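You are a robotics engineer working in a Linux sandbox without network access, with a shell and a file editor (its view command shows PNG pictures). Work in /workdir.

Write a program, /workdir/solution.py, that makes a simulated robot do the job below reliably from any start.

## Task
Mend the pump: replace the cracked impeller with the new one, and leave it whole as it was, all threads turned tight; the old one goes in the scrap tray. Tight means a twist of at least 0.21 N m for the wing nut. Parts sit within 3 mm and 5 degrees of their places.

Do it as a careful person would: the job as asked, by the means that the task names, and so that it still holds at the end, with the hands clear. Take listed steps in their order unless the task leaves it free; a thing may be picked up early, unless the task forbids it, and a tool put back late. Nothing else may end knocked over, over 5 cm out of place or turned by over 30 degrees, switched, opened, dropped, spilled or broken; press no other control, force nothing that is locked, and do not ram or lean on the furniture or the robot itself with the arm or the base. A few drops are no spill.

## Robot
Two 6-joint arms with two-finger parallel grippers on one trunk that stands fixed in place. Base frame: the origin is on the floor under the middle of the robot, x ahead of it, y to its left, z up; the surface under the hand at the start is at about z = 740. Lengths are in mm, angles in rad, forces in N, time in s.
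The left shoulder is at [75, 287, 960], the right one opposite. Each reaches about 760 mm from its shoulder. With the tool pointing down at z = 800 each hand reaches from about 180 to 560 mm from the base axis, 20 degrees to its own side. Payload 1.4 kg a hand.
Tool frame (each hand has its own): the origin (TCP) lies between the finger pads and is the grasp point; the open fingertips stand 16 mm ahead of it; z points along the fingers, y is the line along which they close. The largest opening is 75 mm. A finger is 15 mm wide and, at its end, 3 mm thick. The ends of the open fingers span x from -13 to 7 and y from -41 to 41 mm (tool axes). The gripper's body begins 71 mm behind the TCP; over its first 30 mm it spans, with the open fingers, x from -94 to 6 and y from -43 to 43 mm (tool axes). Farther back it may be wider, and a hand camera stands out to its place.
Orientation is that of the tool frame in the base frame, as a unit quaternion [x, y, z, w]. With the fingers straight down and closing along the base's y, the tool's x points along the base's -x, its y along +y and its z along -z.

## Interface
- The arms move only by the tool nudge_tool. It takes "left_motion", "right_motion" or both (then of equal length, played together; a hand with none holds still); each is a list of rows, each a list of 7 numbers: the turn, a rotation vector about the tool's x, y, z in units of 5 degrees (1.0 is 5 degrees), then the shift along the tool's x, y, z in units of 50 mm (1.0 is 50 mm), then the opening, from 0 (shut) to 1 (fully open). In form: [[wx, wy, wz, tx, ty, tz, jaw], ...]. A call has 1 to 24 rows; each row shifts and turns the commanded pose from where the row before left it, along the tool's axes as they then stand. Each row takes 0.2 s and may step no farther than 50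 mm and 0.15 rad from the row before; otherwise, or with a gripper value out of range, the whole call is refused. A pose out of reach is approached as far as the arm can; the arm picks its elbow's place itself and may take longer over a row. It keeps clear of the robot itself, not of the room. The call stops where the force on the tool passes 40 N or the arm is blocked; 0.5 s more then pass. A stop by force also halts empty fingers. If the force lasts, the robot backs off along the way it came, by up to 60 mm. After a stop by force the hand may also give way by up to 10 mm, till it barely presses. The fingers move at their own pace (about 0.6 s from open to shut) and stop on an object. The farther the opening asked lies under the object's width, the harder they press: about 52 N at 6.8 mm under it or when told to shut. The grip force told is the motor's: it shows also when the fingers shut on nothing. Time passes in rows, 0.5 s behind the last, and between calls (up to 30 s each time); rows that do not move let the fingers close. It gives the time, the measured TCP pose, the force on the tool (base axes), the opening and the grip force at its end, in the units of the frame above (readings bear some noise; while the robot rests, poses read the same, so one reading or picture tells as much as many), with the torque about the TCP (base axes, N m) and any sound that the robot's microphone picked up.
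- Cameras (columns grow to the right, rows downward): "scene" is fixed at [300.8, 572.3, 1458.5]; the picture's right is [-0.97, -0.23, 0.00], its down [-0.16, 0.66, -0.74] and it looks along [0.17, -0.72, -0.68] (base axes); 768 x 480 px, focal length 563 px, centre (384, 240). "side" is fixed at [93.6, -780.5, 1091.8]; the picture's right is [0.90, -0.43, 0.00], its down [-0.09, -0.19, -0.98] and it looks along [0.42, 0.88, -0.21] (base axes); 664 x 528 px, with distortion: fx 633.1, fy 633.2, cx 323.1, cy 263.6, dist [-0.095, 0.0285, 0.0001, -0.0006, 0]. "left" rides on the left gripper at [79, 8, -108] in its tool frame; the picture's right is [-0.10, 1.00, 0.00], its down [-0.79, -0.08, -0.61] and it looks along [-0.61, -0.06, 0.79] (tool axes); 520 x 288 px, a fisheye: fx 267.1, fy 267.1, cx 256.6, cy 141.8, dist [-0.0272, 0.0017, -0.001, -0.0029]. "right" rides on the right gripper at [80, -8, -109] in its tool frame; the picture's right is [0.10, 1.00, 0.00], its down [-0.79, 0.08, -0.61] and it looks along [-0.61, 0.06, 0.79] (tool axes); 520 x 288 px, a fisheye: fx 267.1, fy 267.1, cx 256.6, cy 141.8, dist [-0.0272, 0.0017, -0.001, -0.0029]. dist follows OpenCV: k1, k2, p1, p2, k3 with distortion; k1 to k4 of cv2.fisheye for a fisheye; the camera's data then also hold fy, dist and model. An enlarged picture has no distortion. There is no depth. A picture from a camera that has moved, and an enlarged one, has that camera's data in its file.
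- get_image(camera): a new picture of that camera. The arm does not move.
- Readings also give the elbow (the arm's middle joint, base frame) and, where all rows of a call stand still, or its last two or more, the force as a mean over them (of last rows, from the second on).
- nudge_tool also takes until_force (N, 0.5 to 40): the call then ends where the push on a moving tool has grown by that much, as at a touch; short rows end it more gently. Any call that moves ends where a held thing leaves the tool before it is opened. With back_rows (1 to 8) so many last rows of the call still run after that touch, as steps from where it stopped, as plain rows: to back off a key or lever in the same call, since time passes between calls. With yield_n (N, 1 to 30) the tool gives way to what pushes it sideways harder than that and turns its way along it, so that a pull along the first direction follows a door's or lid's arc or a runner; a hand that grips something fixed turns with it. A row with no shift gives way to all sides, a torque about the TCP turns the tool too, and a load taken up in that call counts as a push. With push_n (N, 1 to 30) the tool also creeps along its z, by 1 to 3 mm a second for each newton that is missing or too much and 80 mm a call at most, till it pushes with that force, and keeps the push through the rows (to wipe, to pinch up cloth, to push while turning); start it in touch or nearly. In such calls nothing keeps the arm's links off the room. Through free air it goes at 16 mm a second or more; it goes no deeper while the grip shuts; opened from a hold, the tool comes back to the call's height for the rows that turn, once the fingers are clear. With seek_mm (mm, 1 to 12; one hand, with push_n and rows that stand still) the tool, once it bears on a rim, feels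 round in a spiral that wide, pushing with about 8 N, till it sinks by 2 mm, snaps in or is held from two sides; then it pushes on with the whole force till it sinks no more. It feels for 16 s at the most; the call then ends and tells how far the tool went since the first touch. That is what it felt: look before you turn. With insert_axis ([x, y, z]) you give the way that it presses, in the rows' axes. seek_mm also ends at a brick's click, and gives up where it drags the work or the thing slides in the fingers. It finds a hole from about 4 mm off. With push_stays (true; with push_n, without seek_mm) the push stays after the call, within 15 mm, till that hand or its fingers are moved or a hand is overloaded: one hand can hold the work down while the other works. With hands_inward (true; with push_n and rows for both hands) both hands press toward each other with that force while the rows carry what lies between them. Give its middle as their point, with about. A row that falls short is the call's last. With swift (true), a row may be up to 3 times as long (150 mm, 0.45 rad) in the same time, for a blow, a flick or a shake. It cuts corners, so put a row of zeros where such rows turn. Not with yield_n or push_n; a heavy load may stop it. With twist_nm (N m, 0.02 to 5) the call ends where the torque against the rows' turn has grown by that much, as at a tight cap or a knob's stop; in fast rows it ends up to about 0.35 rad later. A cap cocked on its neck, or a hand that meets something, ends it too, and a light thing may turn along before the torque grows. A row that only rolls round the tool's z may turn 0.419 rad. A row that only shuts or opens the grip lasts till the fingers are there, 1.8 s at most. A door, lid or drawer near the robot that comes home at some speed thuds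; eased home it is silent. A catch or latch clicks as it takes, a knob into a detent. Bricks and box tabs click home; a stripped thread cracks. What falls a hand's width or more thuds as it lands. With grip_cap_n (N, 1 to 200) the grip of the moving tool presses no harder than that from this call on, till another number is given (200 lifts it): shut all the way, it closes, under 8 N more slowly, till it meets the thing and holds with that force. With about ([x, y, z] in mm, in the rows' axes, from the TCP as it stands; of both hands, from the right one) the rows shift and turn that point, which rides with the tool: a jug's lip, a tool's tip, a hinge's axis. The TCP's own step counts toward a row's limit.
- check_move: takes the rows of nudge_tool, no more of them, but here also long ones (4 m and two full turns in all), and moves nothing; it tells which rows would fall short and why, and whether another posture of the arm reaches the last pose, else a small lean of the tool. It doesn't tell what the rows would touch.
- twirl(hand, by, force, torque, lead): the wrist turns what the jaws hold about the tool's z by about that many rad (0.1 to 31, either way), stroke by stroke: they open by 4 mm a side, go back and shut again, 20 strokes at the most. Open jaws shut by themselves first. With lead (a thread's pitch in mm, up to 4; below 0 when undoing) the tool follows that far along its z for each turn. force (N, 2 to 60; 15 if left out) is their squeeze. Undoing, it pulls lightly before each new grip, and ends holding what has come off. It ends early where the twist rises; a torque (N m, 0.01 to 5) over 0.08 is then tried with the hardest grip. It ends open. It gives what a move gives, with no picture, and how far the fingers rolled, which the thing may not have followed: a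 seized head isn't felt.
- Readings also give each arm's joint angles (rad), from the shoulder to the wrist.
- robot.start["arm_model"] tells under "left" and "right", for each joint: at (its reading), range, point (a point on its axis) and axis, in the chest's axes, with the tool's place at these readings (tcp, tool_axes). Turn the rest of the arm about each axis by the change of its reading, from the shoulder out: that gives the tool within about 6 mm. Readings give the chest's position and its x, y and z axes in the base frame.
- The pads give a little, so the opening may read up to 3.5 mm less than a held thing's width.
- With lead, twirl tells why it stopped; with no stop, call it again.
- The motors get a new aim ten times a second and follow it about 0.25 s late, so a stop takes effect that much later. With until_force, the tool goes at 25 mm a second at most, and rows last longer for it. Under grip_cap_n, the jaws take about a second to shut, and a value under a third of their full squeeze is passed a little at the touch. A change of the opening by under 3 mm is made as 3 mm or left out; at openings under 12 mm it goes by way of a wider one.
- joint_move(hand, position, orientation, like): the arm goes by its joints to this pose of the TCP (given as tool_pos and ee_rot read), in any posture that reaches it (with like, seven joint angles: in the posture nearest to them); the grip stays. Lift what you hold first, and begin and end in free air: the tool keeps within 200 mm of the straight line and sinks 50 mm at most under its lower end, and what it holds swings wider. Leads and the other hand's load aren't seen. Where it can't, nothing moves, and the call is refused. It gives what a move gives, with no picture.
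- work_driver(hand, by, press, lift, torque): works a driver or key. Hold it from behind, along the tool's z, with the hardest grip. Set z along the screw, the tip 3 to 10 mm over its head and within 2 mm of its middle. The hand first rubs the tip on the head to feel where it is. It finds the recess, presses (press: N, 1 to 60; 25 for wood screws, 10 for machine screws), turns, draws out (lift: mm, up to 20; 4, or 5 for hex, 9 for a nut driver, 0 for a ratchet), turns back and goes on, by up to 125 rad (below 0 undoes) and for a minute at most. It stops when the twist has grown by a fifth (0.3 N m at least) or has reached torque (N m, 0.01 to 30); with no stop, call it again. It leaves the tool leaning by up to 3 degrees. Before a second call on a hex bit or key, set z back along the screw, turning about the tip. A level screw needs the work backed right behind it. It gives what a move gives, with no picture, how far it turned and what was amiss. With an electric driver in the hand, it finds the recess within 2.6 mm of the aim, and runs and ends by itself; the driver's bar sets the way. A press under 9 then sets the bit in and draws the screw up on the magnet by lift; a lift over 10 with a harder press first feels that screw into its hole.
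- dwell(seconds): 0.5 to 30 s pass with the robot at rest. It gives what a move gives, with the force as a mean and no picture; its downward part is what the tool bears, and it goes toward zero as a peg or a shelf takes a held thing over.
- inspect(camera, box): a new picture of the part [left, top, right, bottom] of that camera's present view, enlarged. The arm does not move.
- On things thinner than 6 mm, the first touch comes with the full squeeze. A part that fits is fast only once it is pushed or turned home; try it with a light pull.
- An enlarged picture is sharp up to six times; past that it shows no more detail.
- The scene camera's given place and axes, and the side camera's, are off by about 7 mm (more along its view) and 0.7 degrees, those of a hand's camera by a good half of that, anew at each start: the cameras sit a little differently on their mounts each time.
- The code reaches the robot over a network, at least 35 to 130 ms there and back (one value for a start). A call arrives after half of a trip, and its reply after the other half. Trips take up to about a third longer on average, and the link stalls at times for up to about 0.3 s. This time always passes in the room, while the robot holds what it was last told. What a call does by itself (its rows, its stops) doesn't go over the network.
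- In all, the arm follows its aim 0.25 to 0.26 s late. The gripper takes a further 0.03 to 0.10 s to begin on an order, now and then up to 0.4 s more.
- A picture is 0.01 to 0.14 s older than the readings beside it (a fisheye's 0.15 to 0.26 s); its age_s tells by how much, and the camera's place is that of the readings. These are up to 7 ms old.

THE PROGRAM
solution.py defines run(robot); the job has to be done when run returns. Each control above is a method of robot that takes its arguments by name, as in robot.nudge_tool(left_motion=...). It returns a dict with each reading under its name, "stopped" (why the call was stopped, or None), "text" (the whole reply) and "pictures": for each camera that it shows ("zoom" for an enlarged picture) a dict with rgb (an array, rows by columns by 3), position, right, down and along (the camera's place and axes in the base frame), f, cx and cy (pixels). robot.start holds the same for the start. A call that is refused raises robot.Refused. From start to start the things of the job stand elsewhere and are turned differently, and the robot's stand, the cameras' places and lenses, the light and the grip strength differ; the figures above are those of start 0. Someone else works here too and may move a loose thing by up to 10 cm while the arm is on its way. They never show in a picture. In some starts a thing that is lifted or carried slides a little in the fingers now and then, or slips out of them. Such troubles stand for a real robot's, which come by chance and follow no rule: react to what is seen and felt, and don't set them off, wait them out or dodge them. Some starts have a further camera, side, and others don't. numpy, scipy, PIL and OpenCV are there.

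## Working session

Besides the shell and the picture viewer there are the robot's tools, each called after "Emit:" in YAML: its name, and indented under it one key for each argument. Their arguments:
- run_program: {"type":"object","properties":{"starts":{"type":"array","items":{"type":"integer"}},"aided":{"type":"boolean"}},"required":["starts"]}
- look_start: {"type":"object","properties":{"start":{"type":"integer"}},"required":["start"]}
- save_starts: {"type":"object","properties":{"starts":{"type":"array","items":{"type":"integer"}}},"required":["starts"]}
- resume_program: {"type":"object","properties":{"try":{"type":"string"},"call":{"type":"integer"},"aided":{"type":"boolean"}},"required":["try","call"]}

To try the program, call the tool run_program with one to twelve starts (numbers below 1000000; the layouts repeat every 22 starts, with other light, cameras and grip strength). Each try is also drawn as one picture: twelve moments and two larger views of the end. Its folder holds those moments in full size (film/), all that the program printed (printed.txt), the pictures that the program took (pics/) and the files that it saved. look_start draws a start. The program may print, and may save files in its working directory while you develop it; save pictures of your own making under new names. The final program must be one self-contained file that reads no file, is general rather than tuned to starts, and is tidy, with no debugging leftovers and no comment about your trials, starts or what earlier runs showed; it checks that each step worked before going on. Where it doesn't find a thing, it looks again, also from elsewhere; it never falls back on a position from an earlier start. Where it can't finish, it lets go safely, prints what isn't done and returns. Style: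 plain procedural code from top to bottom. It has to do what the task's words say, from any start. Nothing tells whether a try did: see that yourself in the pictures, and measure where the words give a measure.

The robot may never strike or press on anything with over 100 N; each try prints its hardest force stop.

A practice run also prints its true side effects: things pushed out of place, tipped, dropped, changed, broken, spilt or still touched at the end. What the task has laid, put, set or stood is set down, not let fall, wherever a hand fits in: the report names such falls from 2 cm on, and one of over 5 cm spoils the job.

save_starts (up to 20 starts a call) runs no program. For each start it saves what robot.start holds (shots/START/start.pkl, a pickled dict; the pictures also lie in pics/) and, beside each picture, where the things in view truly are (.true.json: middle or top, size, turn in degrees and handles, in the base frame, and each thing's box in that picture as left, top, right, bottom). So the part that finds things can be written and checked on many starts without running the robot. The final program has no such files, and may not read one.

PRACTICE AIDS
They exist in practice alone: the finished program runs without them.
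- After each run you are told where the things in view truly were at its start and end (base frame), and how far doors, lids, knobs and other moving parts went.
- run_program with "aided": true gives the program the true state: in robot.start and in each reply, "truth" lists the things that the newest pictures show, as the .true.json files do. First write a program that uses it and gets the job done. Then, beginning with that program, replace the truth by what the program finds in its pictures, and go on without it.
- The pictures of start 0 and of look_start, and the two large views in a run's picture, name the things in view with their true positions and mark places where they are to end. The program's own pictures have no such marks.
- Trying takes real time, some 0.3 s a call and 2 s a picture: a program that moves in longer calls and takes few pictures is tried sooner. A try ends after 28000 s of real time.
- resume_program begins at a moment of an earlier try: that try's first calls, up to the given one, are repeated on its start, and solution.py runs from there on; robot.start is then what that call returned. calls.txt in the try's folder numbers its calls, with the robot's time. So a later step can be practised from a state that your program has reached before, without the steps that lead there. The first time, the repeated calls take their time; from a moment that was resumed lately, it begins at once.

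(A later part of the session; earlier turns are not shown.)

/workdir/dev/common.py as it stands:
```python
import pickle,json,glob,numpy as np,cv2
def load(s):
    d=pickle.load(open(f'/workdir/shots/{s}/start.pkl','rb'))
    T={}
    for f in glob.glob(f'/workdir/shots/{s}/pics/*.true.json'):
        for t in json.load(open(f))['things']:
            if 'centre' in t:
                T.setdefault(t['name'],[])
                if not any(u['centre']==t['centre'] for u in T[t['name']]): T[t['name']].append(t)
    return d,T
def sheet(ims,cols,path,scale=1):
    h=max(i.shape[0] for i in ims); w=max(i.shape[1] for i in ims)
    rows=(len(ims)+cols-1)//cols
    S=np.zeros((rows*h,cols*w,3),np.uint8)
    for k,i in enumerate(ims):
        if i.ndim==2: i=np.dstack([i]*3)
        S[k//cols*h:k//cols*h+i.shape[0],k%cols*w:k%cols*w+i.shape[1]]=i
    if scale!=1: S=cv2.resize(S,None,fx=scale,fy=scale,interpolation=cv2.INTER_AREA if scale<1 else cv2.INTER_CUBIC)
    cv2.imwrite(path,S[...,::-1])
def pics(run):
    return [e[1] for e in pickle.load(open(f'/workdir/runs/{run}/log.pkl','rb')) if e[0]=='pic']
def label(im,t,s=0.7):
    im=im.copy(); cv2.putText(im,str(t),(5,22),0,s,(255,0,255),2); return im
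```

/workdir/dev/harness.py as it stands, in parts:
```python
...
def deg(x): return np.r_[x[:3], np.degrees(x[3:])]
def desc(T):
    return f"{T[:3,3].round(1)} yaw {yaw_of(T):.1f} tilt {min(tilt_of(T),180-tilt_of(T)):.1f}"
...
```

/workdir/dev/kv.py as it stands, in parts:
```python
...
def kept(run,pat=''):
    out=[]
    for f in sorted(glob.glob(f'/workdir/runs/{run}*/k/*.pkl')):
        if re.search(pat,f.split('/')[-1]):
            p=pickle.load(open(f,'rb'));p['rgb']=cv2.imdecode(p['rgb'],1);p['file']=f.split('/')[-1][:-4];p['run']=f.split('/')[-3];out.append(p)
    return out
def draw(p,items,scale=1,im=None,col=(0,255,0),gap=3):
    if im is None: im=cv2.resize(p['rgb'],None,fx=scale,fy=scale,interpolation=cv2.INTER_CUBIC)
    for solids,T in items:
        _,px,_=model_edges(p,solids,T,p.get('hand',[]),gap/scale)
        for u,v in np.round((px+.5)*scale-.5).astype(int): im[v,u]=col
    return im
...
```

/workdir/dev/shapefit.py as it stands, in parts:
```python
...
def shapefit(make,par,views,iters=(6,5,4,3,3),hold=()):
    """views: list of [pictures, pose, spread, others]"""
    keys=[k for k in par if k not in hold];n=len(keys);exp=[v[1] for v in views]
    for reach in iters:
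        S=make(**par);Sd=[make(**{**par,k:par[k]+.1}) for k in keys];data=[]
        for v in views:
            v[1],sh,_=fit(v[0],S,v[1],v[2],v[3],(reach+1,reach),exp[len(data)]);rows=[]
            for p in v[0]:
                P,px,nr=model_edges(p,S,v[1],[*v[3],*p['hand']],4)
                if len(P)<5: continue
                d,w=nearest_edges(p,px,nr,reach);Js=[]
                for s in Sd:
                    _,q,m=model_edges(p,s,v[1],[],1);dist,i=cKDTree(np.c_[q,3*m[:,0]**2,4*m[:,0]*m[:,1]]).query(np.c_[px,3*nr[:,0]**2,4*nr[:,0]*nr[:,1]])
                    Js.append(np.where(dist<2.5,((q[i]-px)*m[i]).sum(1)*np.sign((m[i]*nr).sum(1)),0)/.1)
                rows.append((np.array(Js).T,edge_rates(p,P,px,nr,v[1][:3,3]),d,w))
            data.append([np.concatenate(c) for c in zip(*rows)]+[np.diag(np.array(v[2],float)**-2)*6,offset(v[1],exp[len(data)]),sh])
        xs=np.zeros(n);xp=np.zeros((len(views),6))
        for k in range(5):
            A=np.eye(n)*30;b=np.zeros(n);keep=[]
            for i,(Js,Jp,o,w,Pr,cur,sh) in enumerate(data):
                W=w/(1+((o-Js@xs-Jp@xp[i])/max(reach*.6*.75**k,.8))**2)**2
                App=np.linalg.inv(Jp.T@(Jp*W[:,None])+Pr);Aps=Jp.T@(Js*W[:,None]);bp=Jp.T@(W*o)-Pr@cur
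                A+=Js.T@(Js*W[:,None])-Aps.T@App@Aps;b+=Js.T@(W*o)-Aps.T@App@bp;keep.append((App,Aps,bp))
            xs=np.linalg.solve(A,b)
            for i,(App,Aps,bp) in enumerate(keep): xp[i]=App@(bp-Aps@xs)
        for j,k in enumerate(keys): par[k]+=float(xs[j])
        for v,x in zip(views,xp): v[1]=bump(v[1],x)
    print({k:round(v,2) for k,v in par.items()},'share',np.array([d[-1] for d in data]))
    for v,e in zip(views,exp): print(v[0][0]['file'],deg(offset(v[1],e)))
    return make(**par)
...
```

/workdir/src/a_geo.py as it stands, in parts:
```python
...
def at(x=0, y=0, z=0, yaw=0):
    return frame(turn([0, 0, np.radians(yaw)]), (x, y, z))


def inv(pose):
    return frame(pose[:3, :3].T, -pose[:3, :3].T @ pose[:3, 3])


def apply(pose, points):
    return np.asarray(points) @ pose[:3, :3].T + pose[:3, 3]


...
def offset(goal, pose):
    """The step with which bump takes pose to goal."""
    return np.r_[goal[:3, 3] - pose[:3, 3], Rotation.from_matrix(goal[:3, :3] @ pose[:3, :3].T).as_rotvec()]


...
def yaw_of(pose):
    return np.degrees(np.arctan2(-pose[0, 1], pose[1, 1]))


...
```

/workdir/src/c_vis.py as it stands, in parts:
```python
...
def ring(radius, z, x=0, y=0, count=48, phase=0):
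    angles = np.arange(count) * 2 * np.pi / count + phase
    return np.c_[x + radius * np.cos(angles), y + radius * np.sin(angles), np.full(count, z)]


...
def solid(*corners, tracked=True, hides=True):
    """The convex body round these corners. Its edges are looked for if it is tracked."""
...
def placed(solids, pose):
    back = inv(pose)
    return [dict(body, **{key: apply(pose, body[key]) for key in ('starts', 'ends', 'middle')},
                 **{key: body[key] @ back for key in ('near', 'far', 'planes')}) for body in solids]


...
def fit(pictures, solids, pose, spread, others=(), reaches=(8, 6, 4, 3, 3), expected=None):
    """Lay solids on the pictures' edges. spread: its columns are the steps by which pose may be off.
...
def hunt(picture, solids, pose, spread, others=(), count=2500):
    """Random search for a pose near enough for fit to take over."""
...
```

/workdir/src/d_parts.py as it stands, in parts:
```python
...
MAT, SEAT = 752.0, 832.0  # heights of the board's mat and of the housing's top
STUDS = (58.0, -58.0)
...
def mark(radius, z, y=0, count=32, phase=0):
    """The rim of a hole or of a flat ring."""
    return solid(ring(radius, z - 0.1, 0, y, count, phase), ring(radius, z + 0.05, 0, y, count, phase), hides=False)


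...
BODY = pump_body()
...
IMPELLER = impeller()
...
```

```bash
cd /workdir; cat runs/012_start0/log.txt | sed "s/  */ /g; s/'wing nut', //g" | cut -c1-200
```

```text
#335|366s begin
#338|369s bearings old 0.78 [-0.13 -1.83 0.47 -0.15 0.19 -0.25] [ -9.7 -1.1 874.5] yaw 30.1 tilt 15.0
#338|370s where old 0.59 [ 0.5 -1. 801.8] yaw -0.2 tilt 0.2
#340|372s [ -3.9 1.3 850.3] yaw 30.3 tilt 14.8 F [ 0.6 0.6 -0.2] T [ 0.02 -0.01 0.02] gap 35.9 0.1
#341|374s grab old impeller [ -3. -0.3 850.4] yaw 30.1 tilt 14.9 F [0.1 0.3 0.5] T [ 0.18 0.01 -0.02] gap 16.8 52.5
#342|377s pull 2 [-0.28 0.38 0.41 -0.09 -0.06 0.08] [-3.9 -4.1 -5.7] [ 0.16 -0.05 0.04] 16.8
#343|380s pull 4 [-0.28 0.68 0.69 -0. 0. 0.11] [-3.9 -3.9 -7.2] [ 0.08 -0.02 0.04] 16.8
#344|383s pull 6 [-0.27 0.56 1.59 -0.09 -0.06 0.08] [-2.8 -3.6 -9.7] [ 0.09 -0.06 0.04] 16.8
#345|386s pull 8 [ 0.34 0.96 2.25 -0. 0.01 0.11] [ 3.2 0.3 -8.4] [0.02 0.04 0. ] 16.8
#346|388s pull 10 [ 0.45 0.64 2.38 -0.23 0. 0.05] [ -2.5 -3.3 -11. ] [ 0.07 -0.03 0.03] 16.8
#347|391s pull 12 [ 0.45 0.64 2.77 -0.19 -0.05 0.05] [ -1.6 -1.9 -11.1] [ 0.07 -0.02 0.03] 16.8
#348|394s pull 14 [ 0.56 0.93 4.14 -0.19 -0.04 0.04] [ -1.7 -1.2 -12.1] [ 0.04 -0.06 0.03] 16.8
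#349|396s pull 16 [ 0.67 1.02 4.93 -0.19 -0.04 0.04] [ 0.3 0. -12.5] [ 0.03 -0.08 0.02] 16.8
#350|399s pull 18 [ 0.85 1.12 6.1 -0.1 -0.19 0.04] [ 2. 0.4 -13.2] [ 0.06 -0.02 -0.01] 16.8
#351|402s pull 20 [ 1.09 0.86 10.93 -0.2 -0.11 0.01] [ -0.3 -1. -14.3] [ 0.04 -0.1 0. ] 16.8
#353|404s bearings pulled 0.33 [ 0.29 1.04 0.4 0.41 -0.45 0.39] [ -1.9 0.4 861.1] yaw 30.1 tilt 14.8
#353|404s held pulled 0.58 [-0.09 1. 0.29 -0.06 -0.39 0.13] sd [0.19 0.14 0.24 0.2 0.21 0.14] [ 0.8 2. 813. ] yaw -0.0 tilt 0.5
#353|404s [('cracked impeller', [455.0, -50.0, 831.0], -90.0, 1, [809.0, 854.0])]
#354|409s lift 20 [ 0.28 0.11 8.12 -0.51 0.35 -0.03] [ 1.2 0. -4.8]
#355|415s lift 35 [ 0.47 0.24 16.25 -1.05 1.2 -0.08] [-0.4 -1.8 -8.2]
#356|422s lift 60 [ 0.61 1.17 40.02 -1.05 1.37 -0.18] [ 2. 1.5 -2.4]
#358|424s bearings out 0.76 [-1.27 -0.43 1.68 -0.34 0.29 -0.11] [ -2. 0.9 889.6] yaw 30.0 tilt 13.3
#358|424s held out 0.65 [-0.06 -0.12 -0.48 -0.19 0.02 -0.04] sd [0.14 0.11 0.2 0.16 0.18 0.13] [ -0.7 1.3 840.9] yaw -0.0 tilt 1.6
#358|424s [('cracked impeller', [454.0, -49.0, 863.0], -90.0, 2, [840.0, 886.0])]
#363|436s bearings overtray 0.72 [ 0.19 -0.21 0.92 0.22 0.22 -0.04] [ 66.4 -225.2 837.6] yaw 10.6 tilt 14.1
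#363|436s held overtray 0.69 [ 2.63 0.9 -0.38 1.22 -3.77 -0.14] sd [0.17 0.09 0.25 0.15 0.2 0.15] [ 71.2 -223.4 788.8] yaw -19.6 tilt 3.6
#365|441s [ 69. -226.6 755.5] yaw -19.9 tilt 0.4
#367|445s letgo [ 66.7 -225.1 805.2] yaw 10.5 tilt 10.6 F [-1.6 -0.1 -0.3] T [ 0.01 -0.02 0.04] gap 30.8 0.1
#370|447s bearings intray 0.72 [-0.55 0.88 0.87 0.18 0.19 0.25] [ 58.9 -225.1 846.7] yaw 10.4 tilt 10.3
#370|447s [('cracked impeller', [523.0, -277.0, 778.0], -110.0, 0, [756.0, 800.0]), ('scrap tray', None, -90.0, None, None), ('scrap tray', [525.0, -280.0, 764.0], -90.0, 0, [752.0, 777.0])]
#374|453s bearings empty30_5_ 0.39 [-0.07 0.19 -0.56 -0.25 -0.89 -0.14] [ -1.8 2.2 891.4] yaw 30.4 tilt 5.0
#377|457s bearings empty80_0_ 0.33 [ 0. -0.74 1.89 0.7 -0.74 0.1 ] [ 1. 5.3 885.8] yaw 79.9 tilt 0.8
#380|462s bearings empty-20_15_ 0.66 [-0.45 -0.46 1.81 -0.11 -0.49 -0.31] [-11.6 7.3 878. ] yaw -19.6 tilt 14.3
#384|468s bearings new 0.71 [ 1.7 -1.28 -0.68 0.08 0.13 0.51] [-40.3 258. 833.8] yaw -30.2 tilt 21.5
#384|468s where new 0.77 [-17.7 246.9 751.3] yaw -11.3 tilt 0.5
#387|474s grab new impeller [-19. 248.2 801. ] yaw -30.5 tilt 23.4 F [-1. 0.6 1.5] T [-0.06 -0.12 0. ] gap 10.9 51.8
#390|479s bearings newup 0.61 [ 0.98 -2.52 -0.85 0.42 0.31 0.3 ] [-22. 251.3 903.8] yaw -30.5 tilt 23.2
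#390|480s held newup 0.18 [0.46 0. 0.87 0.12 0.69 0.26] sd [0.69 0.44 0.65 0.39 0.55 0.43] [-20.9 250.3 855.2] yaw -11.1 tilt 0.5
#393|487s bearings newover 0.51 [ 0.58 -0.62 0.16 0.16 -0.09 0.1 ] [ -4.1 1.7 907.1] yaw -19.7 tilt 23.2
#393|487s held newover 0.2 [ 0.02 0.16 -0.12 0.12 0.2 0.03] sd [0.7 0.31 0.52 0.33 0.39 0.37] [ -3. 0.3 858.3] yaw -0.2 tilt 0.7
#394|490s align [-2.44 1.69 -1.87 0.11 0.43 -0.05]
#395|492s align [-1.2 0.79 0.64 -0.01 0.31 -0.06]
#396|493s align [-1.33 0.56 -0.78 0.07 0.15 0.01]
#397|495s align [-1.5 0.54 -0.66 0.15 0.24 -0.1 ]
#399|496s bearings newhover 0.49 [-0.46 -0.52 0.13 0.19 0.08 0.19] [ -3.6 2. 888.3] yaw -19.6 tilt 23.8
#399|496s held newhover 0.2 [ 0.79 -0.26 -0.34 -0.05 -0.45 0.05] sd [0.62 0.28 0.5 0.33 0.5 0.36] [ -0.4 1. 839.1] yaw 0.1 tilt 0.4
#399|496s [('new impeller', [456.0, -49.0, 859.0], -79.0, 0, [837.0, 881.0])]
#400|498s align [-0.92 1.45 0.65 0.34 0.11 0.03]
#401|500s align [-0.31 0.33 -0.3 -0.05 0.01 -0.05]
#401|500s checkpoint hover
#402|503s down 30 [ -1. -0.1 837.2] yaw -0.1 tilt 0.3 [-4.3 4.8 -2. ] [-0.03 -0.03 -0.02]
#403|508s down 24 [ -0.8 -0.3 836.8] yaw -0.1 tilt 0.6 [-0.3 0.5 3.2] [ 0.04 0.08 -0.02]
#404|514s down 16 [ 0. 0.5 836.4] yaw 0.0 tilt 1.0 [-3.3 3. 3.1] [0.01 0.03 0.01]
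#405|521s down 8 [ -0.2 -0.6 836.2] yaw -0.1 tilt 1.7 [-0.3 -0.7 7.7] [ 0.07 0.21 -0.07]
#406|529s down 0 [ -0.3 -1.1 835.7] yaw -0.3 tilt 1.9 [-2.4 2.7 7.9] [ 0.05 0.16 -0.05]
#408|531s bearings in 0.49 [ 1.93 -1.15 -2.41 -0.13 -0.31 -0.44] [ -5.3 1.8 886. ] yaw -19.6 tilt 25.2
#408|531s held in 0.2 [-0.15 0.11 0.04 0.18 0.28 -0.29] sd [0.64 0.3 0.5 0.32 0.41 0.36] [ -1.5 -0. 836.9] yaw -0.2 tilt 1.7
#408|531s [('new impeller', [455.0, -49.0, 858.0], -79.0, 2, [835.0, 881.0])]
#409|538s press 3 [ -1.2 0. 837.8] yaw -0.0 tilt 0.1 [ 1.8 -0.7 3.6] [0.02 0.08 0.01]
#410|544s press 6 [ -0.8 0.6 837.4] yaw -0.0 tilt 0.1 [ 2.1 -1.6 5.1] [0.02 0.09 0.02]
#411|550s press 10 [ -1.9 -0.4 835.8] yaw -0.4 tilt 0.0 [-2.4 2.1 9. ] [ 0.01 0.08 -0.02]
#412|557s press 15 [ -1.7 -0.4 834.7] yaw -0.5 tilt 0.1 [-1.1 2. 14.4] [ 0.05 0.17 -0.05]
#413|564s press 20 [ -1.5 -0.1 833.5] yaw -0.5 tilt 0.2 [ 0.6 1.2 21.7] [ 0.07 0.24 -0.06]
#414|572s press 25 [ -1.9 -0.2 831. ] yaw -0.8 tilt 0.3 [-3.6 3.8 25.1] [ 0.09 0.13 -0.02]
#416|574s bearings pressed 0.25 [ 0.52 -0.01 -1.75 0.78 -0.21 0.33] [ -4.8 1. 880.3] yaw -20.0 tilt 23.8
#416|574s held pressed 0.2 [-0.9 -0.07 0.2 0.31 1.36 -0.32] sd [0.58 0.33 0.54 0.32 0.53 0.4 ] [ -3. 0.3 831.5] yaw -1.1 tilt 1.4
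#416|574s [('new impeller', [457.0, -50.0, 858.0], -80.0, 1, [835.0, 880.0])]
#418|582s letgo [ -2.3 1.5 887.2] yaw -19.9 tilt 24.7 F [ 1.1 -0.8 0.3] T [0. 0.02 0.01] gap 25.0 0.2
#421|586s bearings seated 0.52 [-3.03 1.52 3.29 0.54 0.37 0.66] [-16.7 5.5 911.1] yaw -20.0 tilt 24.7
#421|586s where seated 0.07 [ 0.3 0. 807. ] yaw 6.7 tilt 0.1
#421|586s [('new impeller', [462.0, -51.0, 854.0], -84.0, 20, [823.0, 884.0])]
#422|589s checkpoint swapped
#425|592s bearings cover 0.58 [-0.48 0.47 -0.91 -0.05 -0.18 -0.14] [ -91.4 -245.5 817.8] yaw 1.1 tilt 14.3
#425|592s where cover 0.66 [ -74.7 -247.5 750.3] yaw -29.3 tilt 0.3
#428|602s grab cover [ -80.8 -245.8 773.2] yaw 1.0 tilt 14.2 F [-1.6 0.2 1.2] T [-0.01 0.09 -0.03] gap 30.4 52.3
#431|607s bearings covup 0.66 [-0.81 0.17 -1.56 -0.11 -0.09 -0.25] [ -78.2 -241.4 893.7] yaw 1.0 tilt 14.4
#431|607s held covup 0.69 [ 0.88 1.9 0.47 0.49 -0.02 0.76] sd [0.32 0.13 0.34 0.34 0.55 0.31] [ -71.3 -241.1 871.5] yaw -28.5 tilt 0.8
#434|616s bearings covover 0.77 [ 0.2 0.25 -1.18 0.18 -0.2 0.06] [ -9. -5. 902.1] yaw 29.6 tilt 13.8
#434|616s held covover 0.7 [-0.05 0.17 0.16 0.47 -1.52 0.44] sd [0.26 0.18 0.33 0.35 0.4 0.31] [ -2.5 -1.3 879.9] yaw 0.4 tilt 1.3
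#435|620s align [ 0.13 2.59 14.49 0.54 -1. 0.33]
#436|623s align [ 1.03 2.48 13.98 0.54 -1. 0.21]
#437|627s align [ 1.3 2.14 13.56 0.47 -0.83 0.1 ]
#438|630s align [ 0.91 3. 13.26 0.4 -0.73 0.21]
#440|632s bearings covhover 0.75 [ 0.09 -0.44 -1.21 0.11 -0.04 0. ] [ -5. -0.3 892.7] yaw 29.3 tilt 13.7
#440|632s held covhover 0.52 [ 1.12 0.9 1.24 2.97 -5.49 1.37] sd [0.28 0.21 0.4 0.42 0.71 0.33] [ 2. 3.9 872. ] yaw 1.6 tilt 7.0
#440|632s [('pump cover', [455.0, -48.0, 884.0], -88.0, 10, [862.0, 906.0])]
#441|637s align [ 3.2 5.3 18.05 1.07 -1.39 0.23]
#442|640s align [ 2.9 4.62 16.16 0.79 -1.5 0.19]
#443|643s align [ 2.65 4.51 15.68 0.77 -1.24 0.2 ]
#444|647s align [ 2.85 3.74 15.81 0.62 -1.2 0.07]
#445|654s down 18 [ 2.2 4. 867.9] yaw 0.2 tilt 1.2 [0.1 0.6 3.1] [ 0.01 -0.14 0.01]
#446|663s down 13 [ 0.6 1.7 863.8] yaw 0.3 tilt 1.1 [1.9 1.5 3.9] [-0.02 -0.19 -0.05]
#447|672s down 7 [ -3.3 -2.2 859.2] yaw -0.1 tilt 0.2 [-3.9 -2.5 3.8] [ 0.06 -0.17 0.03]
#448|681s down 0 [-14.4 -6.5 858.5] yaw 0.2 tilt 2.7 [-7.2 -5.3 2.9] [ 0.07 -0.16 -0.02]
#451|687s bearings covon 0.76 [ 2.31 -0.93 -2.63 0.2 0.22 0.03] [-22.2 -9.6 879.6] yaw 28.1 tilt 3.7
#451|687s held covon 0.23 [ 5.49 2.77 1.72 1.52 -3.6 2.2 ] sd [0.54 0.43 0.96 1.15 1.78 0.48] [-12.9 -4.1 859.2] yaw 2.4 tilt 1.0
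#451|687s [('pump cover', [438.0, -57.0, 871.0], -83.0, 35, [825.0, 916.0])]
#453|693s letgo [-25.2 -10. 881.2] yaw 28.2 tilt 2.7 F [-2.1 -0.6 0.1] T [-0.02 -0.01 -0.01] gap 44.5 0.1
#456|696s bearings covseated 0.71 [ 0.64 -1.31 0.27 0.21 0.35 0.2 ] [-26.5 -6.3 918.7] yaw 28.2 tilt 3.2
#456|696s where covseated 0.08 [-10. -1.4 831.5] yaw 5.2 tilt 0.1
#456|696s [('pump cover', [430.0, -61.0, 862.0], -79.0, 50, [814.0, 911.0])]
#456|696s checkpoint covered
```

```bash
cd /workdir/dev; python3 -c "
from kv import *
P=kept('012','(pulled1|out1|overtray1|intray1|empty.*1|_new1|newup1|newhover1|pressed1|tray)');sheet([label(p['rgb'],p['file']) for p in P if p['rgb'].shape[0]>300],4,'../v/a.png',.85)"
```

```text
(no output)
```

View /workdir/v/a.png

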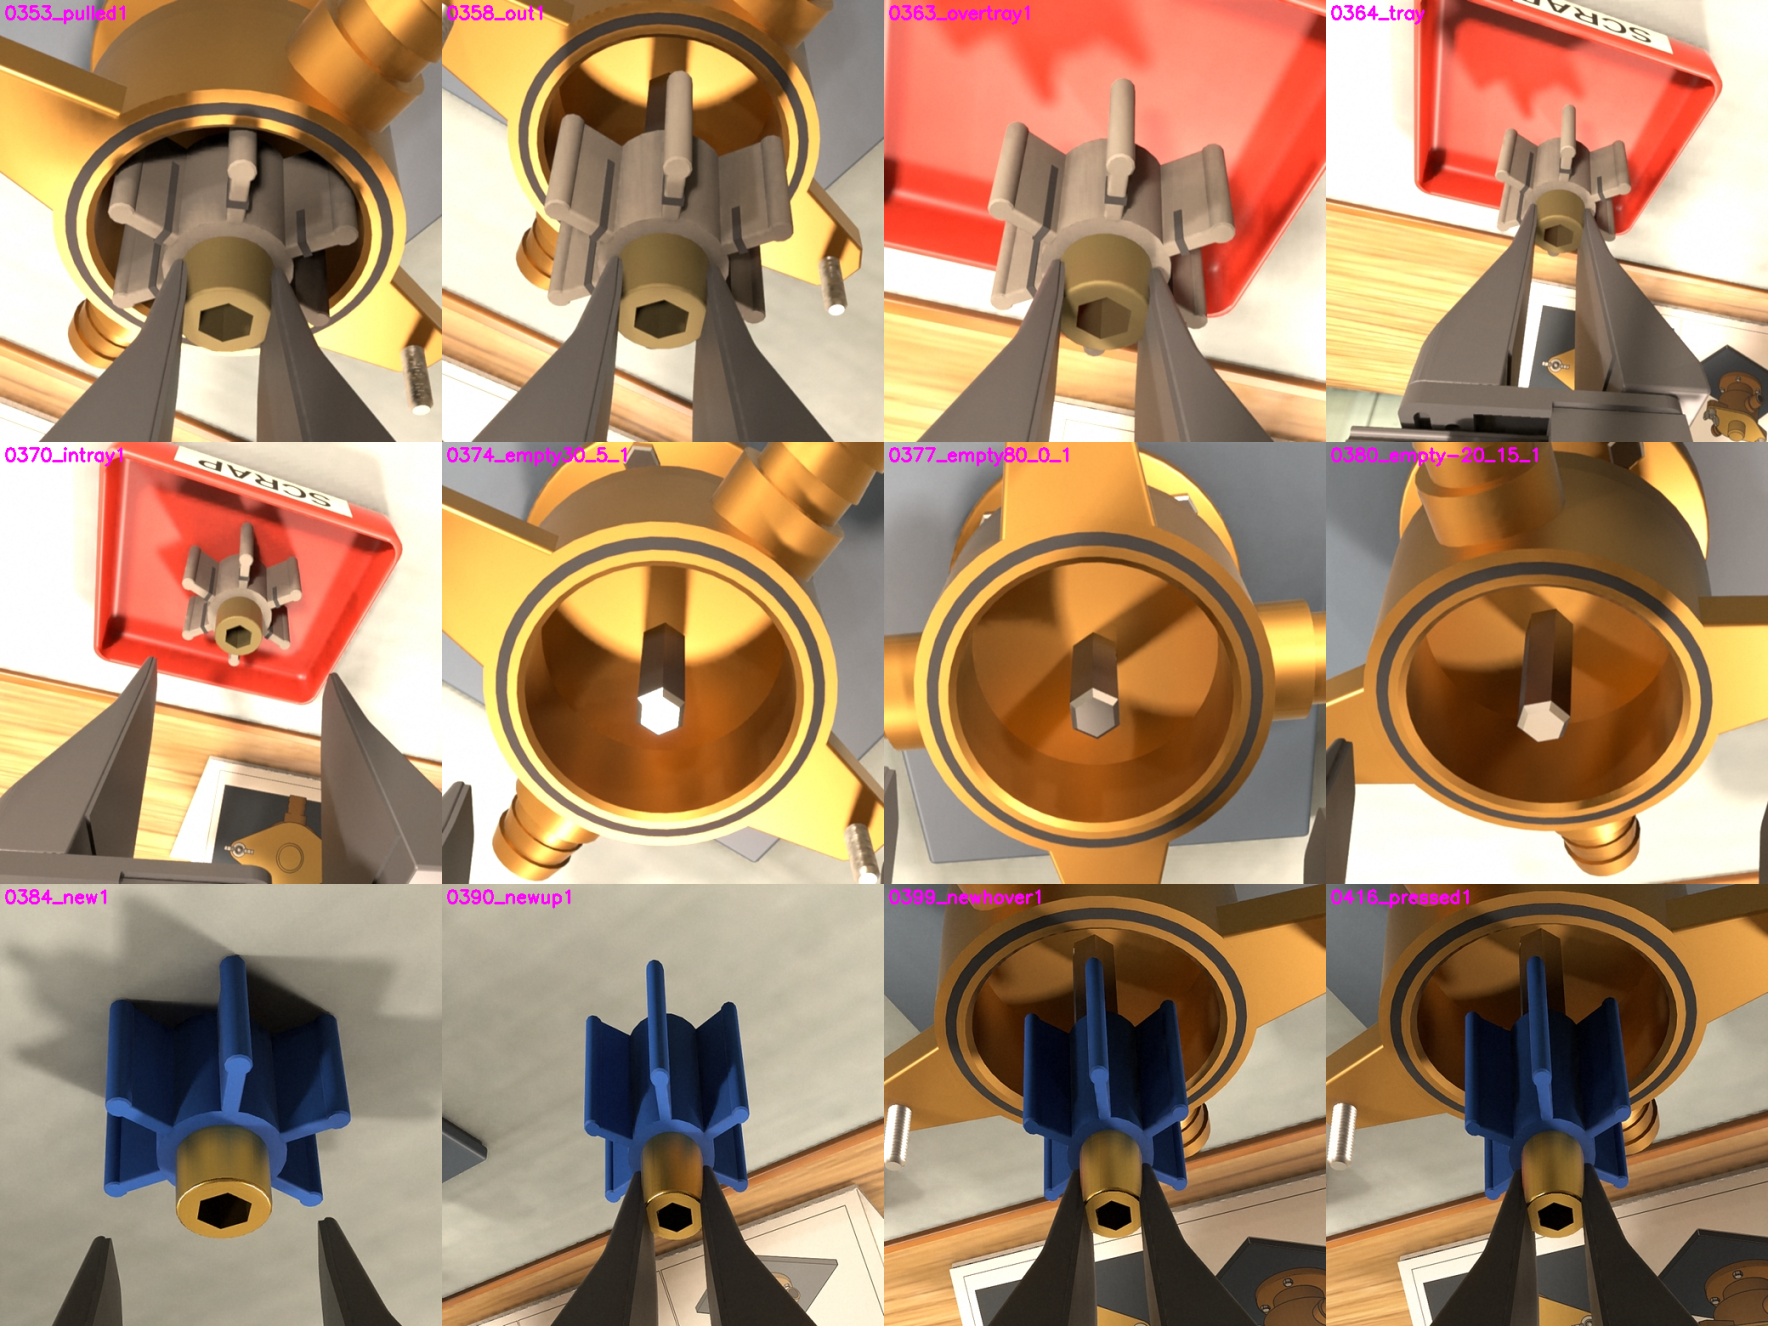

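```bash
cd /workdir/dev; sed -i 's/np.diag(np.array(v\[2\],float)\*\*-2)\*6/np.linalg.inv(v[2]@v[2].T)*6/' shapefit.py; cat > m4.py <<'EOF'
from shapefit import *
P=kept('012',r'empty')
V=[]
NORIM=[b for b in BODY if b['radius']<150]
for a,b in zip(P[::2],P[1::2]):
    L=np.diag([1,1,1,.005,.005,.005])
    T=hunt(a,placed(NORIM,at(z=-SEAT)),at(z=SEAT),L*2,count=500);T,s,_=fit([a],placed(NORIM,at(z=-SEAT)),T,L*6);T,s2,_=fit([a,b],placed(NORIM,at(z=-SEAT)),T,L*6);print(s,s2,deg(offset(T,at(z=SEAT))))
    V.append([[a,b],T,L*6,[]])
def body(o1=35.3,o2=33.,o3=30.8,bore=29.2,bz=-2.,sr=5.77,tr=4.3,sz=4.,tz=6.,hr=37.8,studr=2.85,s1=16.4,s2=18.3,tip=1.9):
    S=[b for b in placed(NORIM,at(z=-SEAT)) if not(b['middle'][2]>-1 or abs(b['middle'][2]+19)<.5)]
    S+=[solid(ring(hr,-37.8),ring(hr,-3.5)),solid(ring(hr,-3.5),ring(hr,0),hides=False),mark(o1,0),mark(o2,0),mark(o3,0),mark(bore,bz)]
    S+=[solid(*(ring(r,z,count=6,phase=np.pi/2) for r,z in((sr,-12),(sr,sz),(tr,tz))))]
    S+=[solid(*(ring(r,z,0,y,16) for r,z in((studr,0),(studr,s1),(tip,s2)))) for y in STUDS]
    return S
par=dict(o1=35.3,o2=33.,o3=30.8,bore=29.2,bz=-2.,sr=5.77,tr=4.3,sz=4.,tz=6.,hr=37.8,studr=2.85,s1=16.4,s2=18.3,tip=1.9)
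ims=[draw(v[0][1],[(body(),v[1])],1.1) for v in V]
S=shapefit(body,par,V,iters=(10,8,6,5,4,3,3));ims+=[draw(v[0][1],[(S,v[1])],1.1) for v in V]
for p in kept('012','(newup1|newhover1|out1)'):
    T=p['pose']@inv(p['mount']);best=None
    for s in np.arange(.55,1.05,.03):
        A=at(yaw=30);K=np.diag([1,s,1,1])@A
        Sq=[solid(apply(K,np.r_[b['starts'],b['ends']]),hides=b['hides']) for b in IMPELLER]
        P0=T@p['grasp'];P0=at(*P0[:3,3],yaw_of(T));L=np.diag([2,2,2,.04,.04,.04])
        Q=hunt(p,Sq,P0,L,count=500);Q,sh,_=fit([p],Sq,Q,L)
        if best is None or sh>best[0]: best=(sh,s,Q,Sq)
    print(p['file'],p['gap'],best[:2],desc(best[2]),desc(T));ims.append(draw(p,[(best[3],best[2])],1.1))
sheet(ims,3,'../v/a.png',.9)
EOF
time python3 m4.py
```

```text
0.7726181733117268 0.7684277597802611 [ 1.78 -1.28  1.32  0.43  0.43  0.4 ]
0.7484724781070394 0.753824544540482 [ 2.08  0.76  1.77 -0.69  0.41  0.65]
0.7033723230935554 0.6555463855763224 [-0.09 -0.26  0.77 -0.14 -0.3   0.45]
{'o1': 35.57, 'o2': 33.25, 'o3': 31.13, 'bore': 29.63, 'bz': -1.66, 'sr': 5.83, 'tr': 4.65, 'sz': 2.31, 'tz': 4.2, 'hr': 38.2, 'studr': 2.96, 's1': 16.94, 's2': 18.83, 'tip': 2.32} share [0.75 0.73 0.66]
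0374_empty30_5_0 [ 0.61  0.42 -1.36 -0.05 -0.11  0.  ]
0377_empty80_0_0 [ 0.03  0.64 -1.44  0.13 -0.12 -0.1 ]
0380_empty-20_15_0 [ 1.05 -0.32 -1.25  0.   -0.12 -0.26]
0358_out1 16.8 (np.float64(0.6462750889479557), np.float64(1.0000000000000004)) [ -0.7   1.3 840.9] yaw 30.0 tilt 1.6 [ -2.6   0.8 889.5] yaw 30.0 tilt 13.1
0390_newup1 10.9 (np.float64(0.7531790826224398), np.float64(0.6700000000000002)) [-19.6 249.9 854. ] yaw -30.2 tilt 0.6 [-22.4 251.7 904. ] yaw -30.6 tilt 23.2
0399_newhover1 10.9 (np.float64(0.7037718230133774), np.float64(0.6700000000000002)) [ -0.1   1.1 838.9] yaw -19.2 tilt 0.6 [ -3.6   2.4 888.3] yaw -19.4 tilt 24.0
real	0m21.333s
user	0m31.153s
sys	0m1.554s
```

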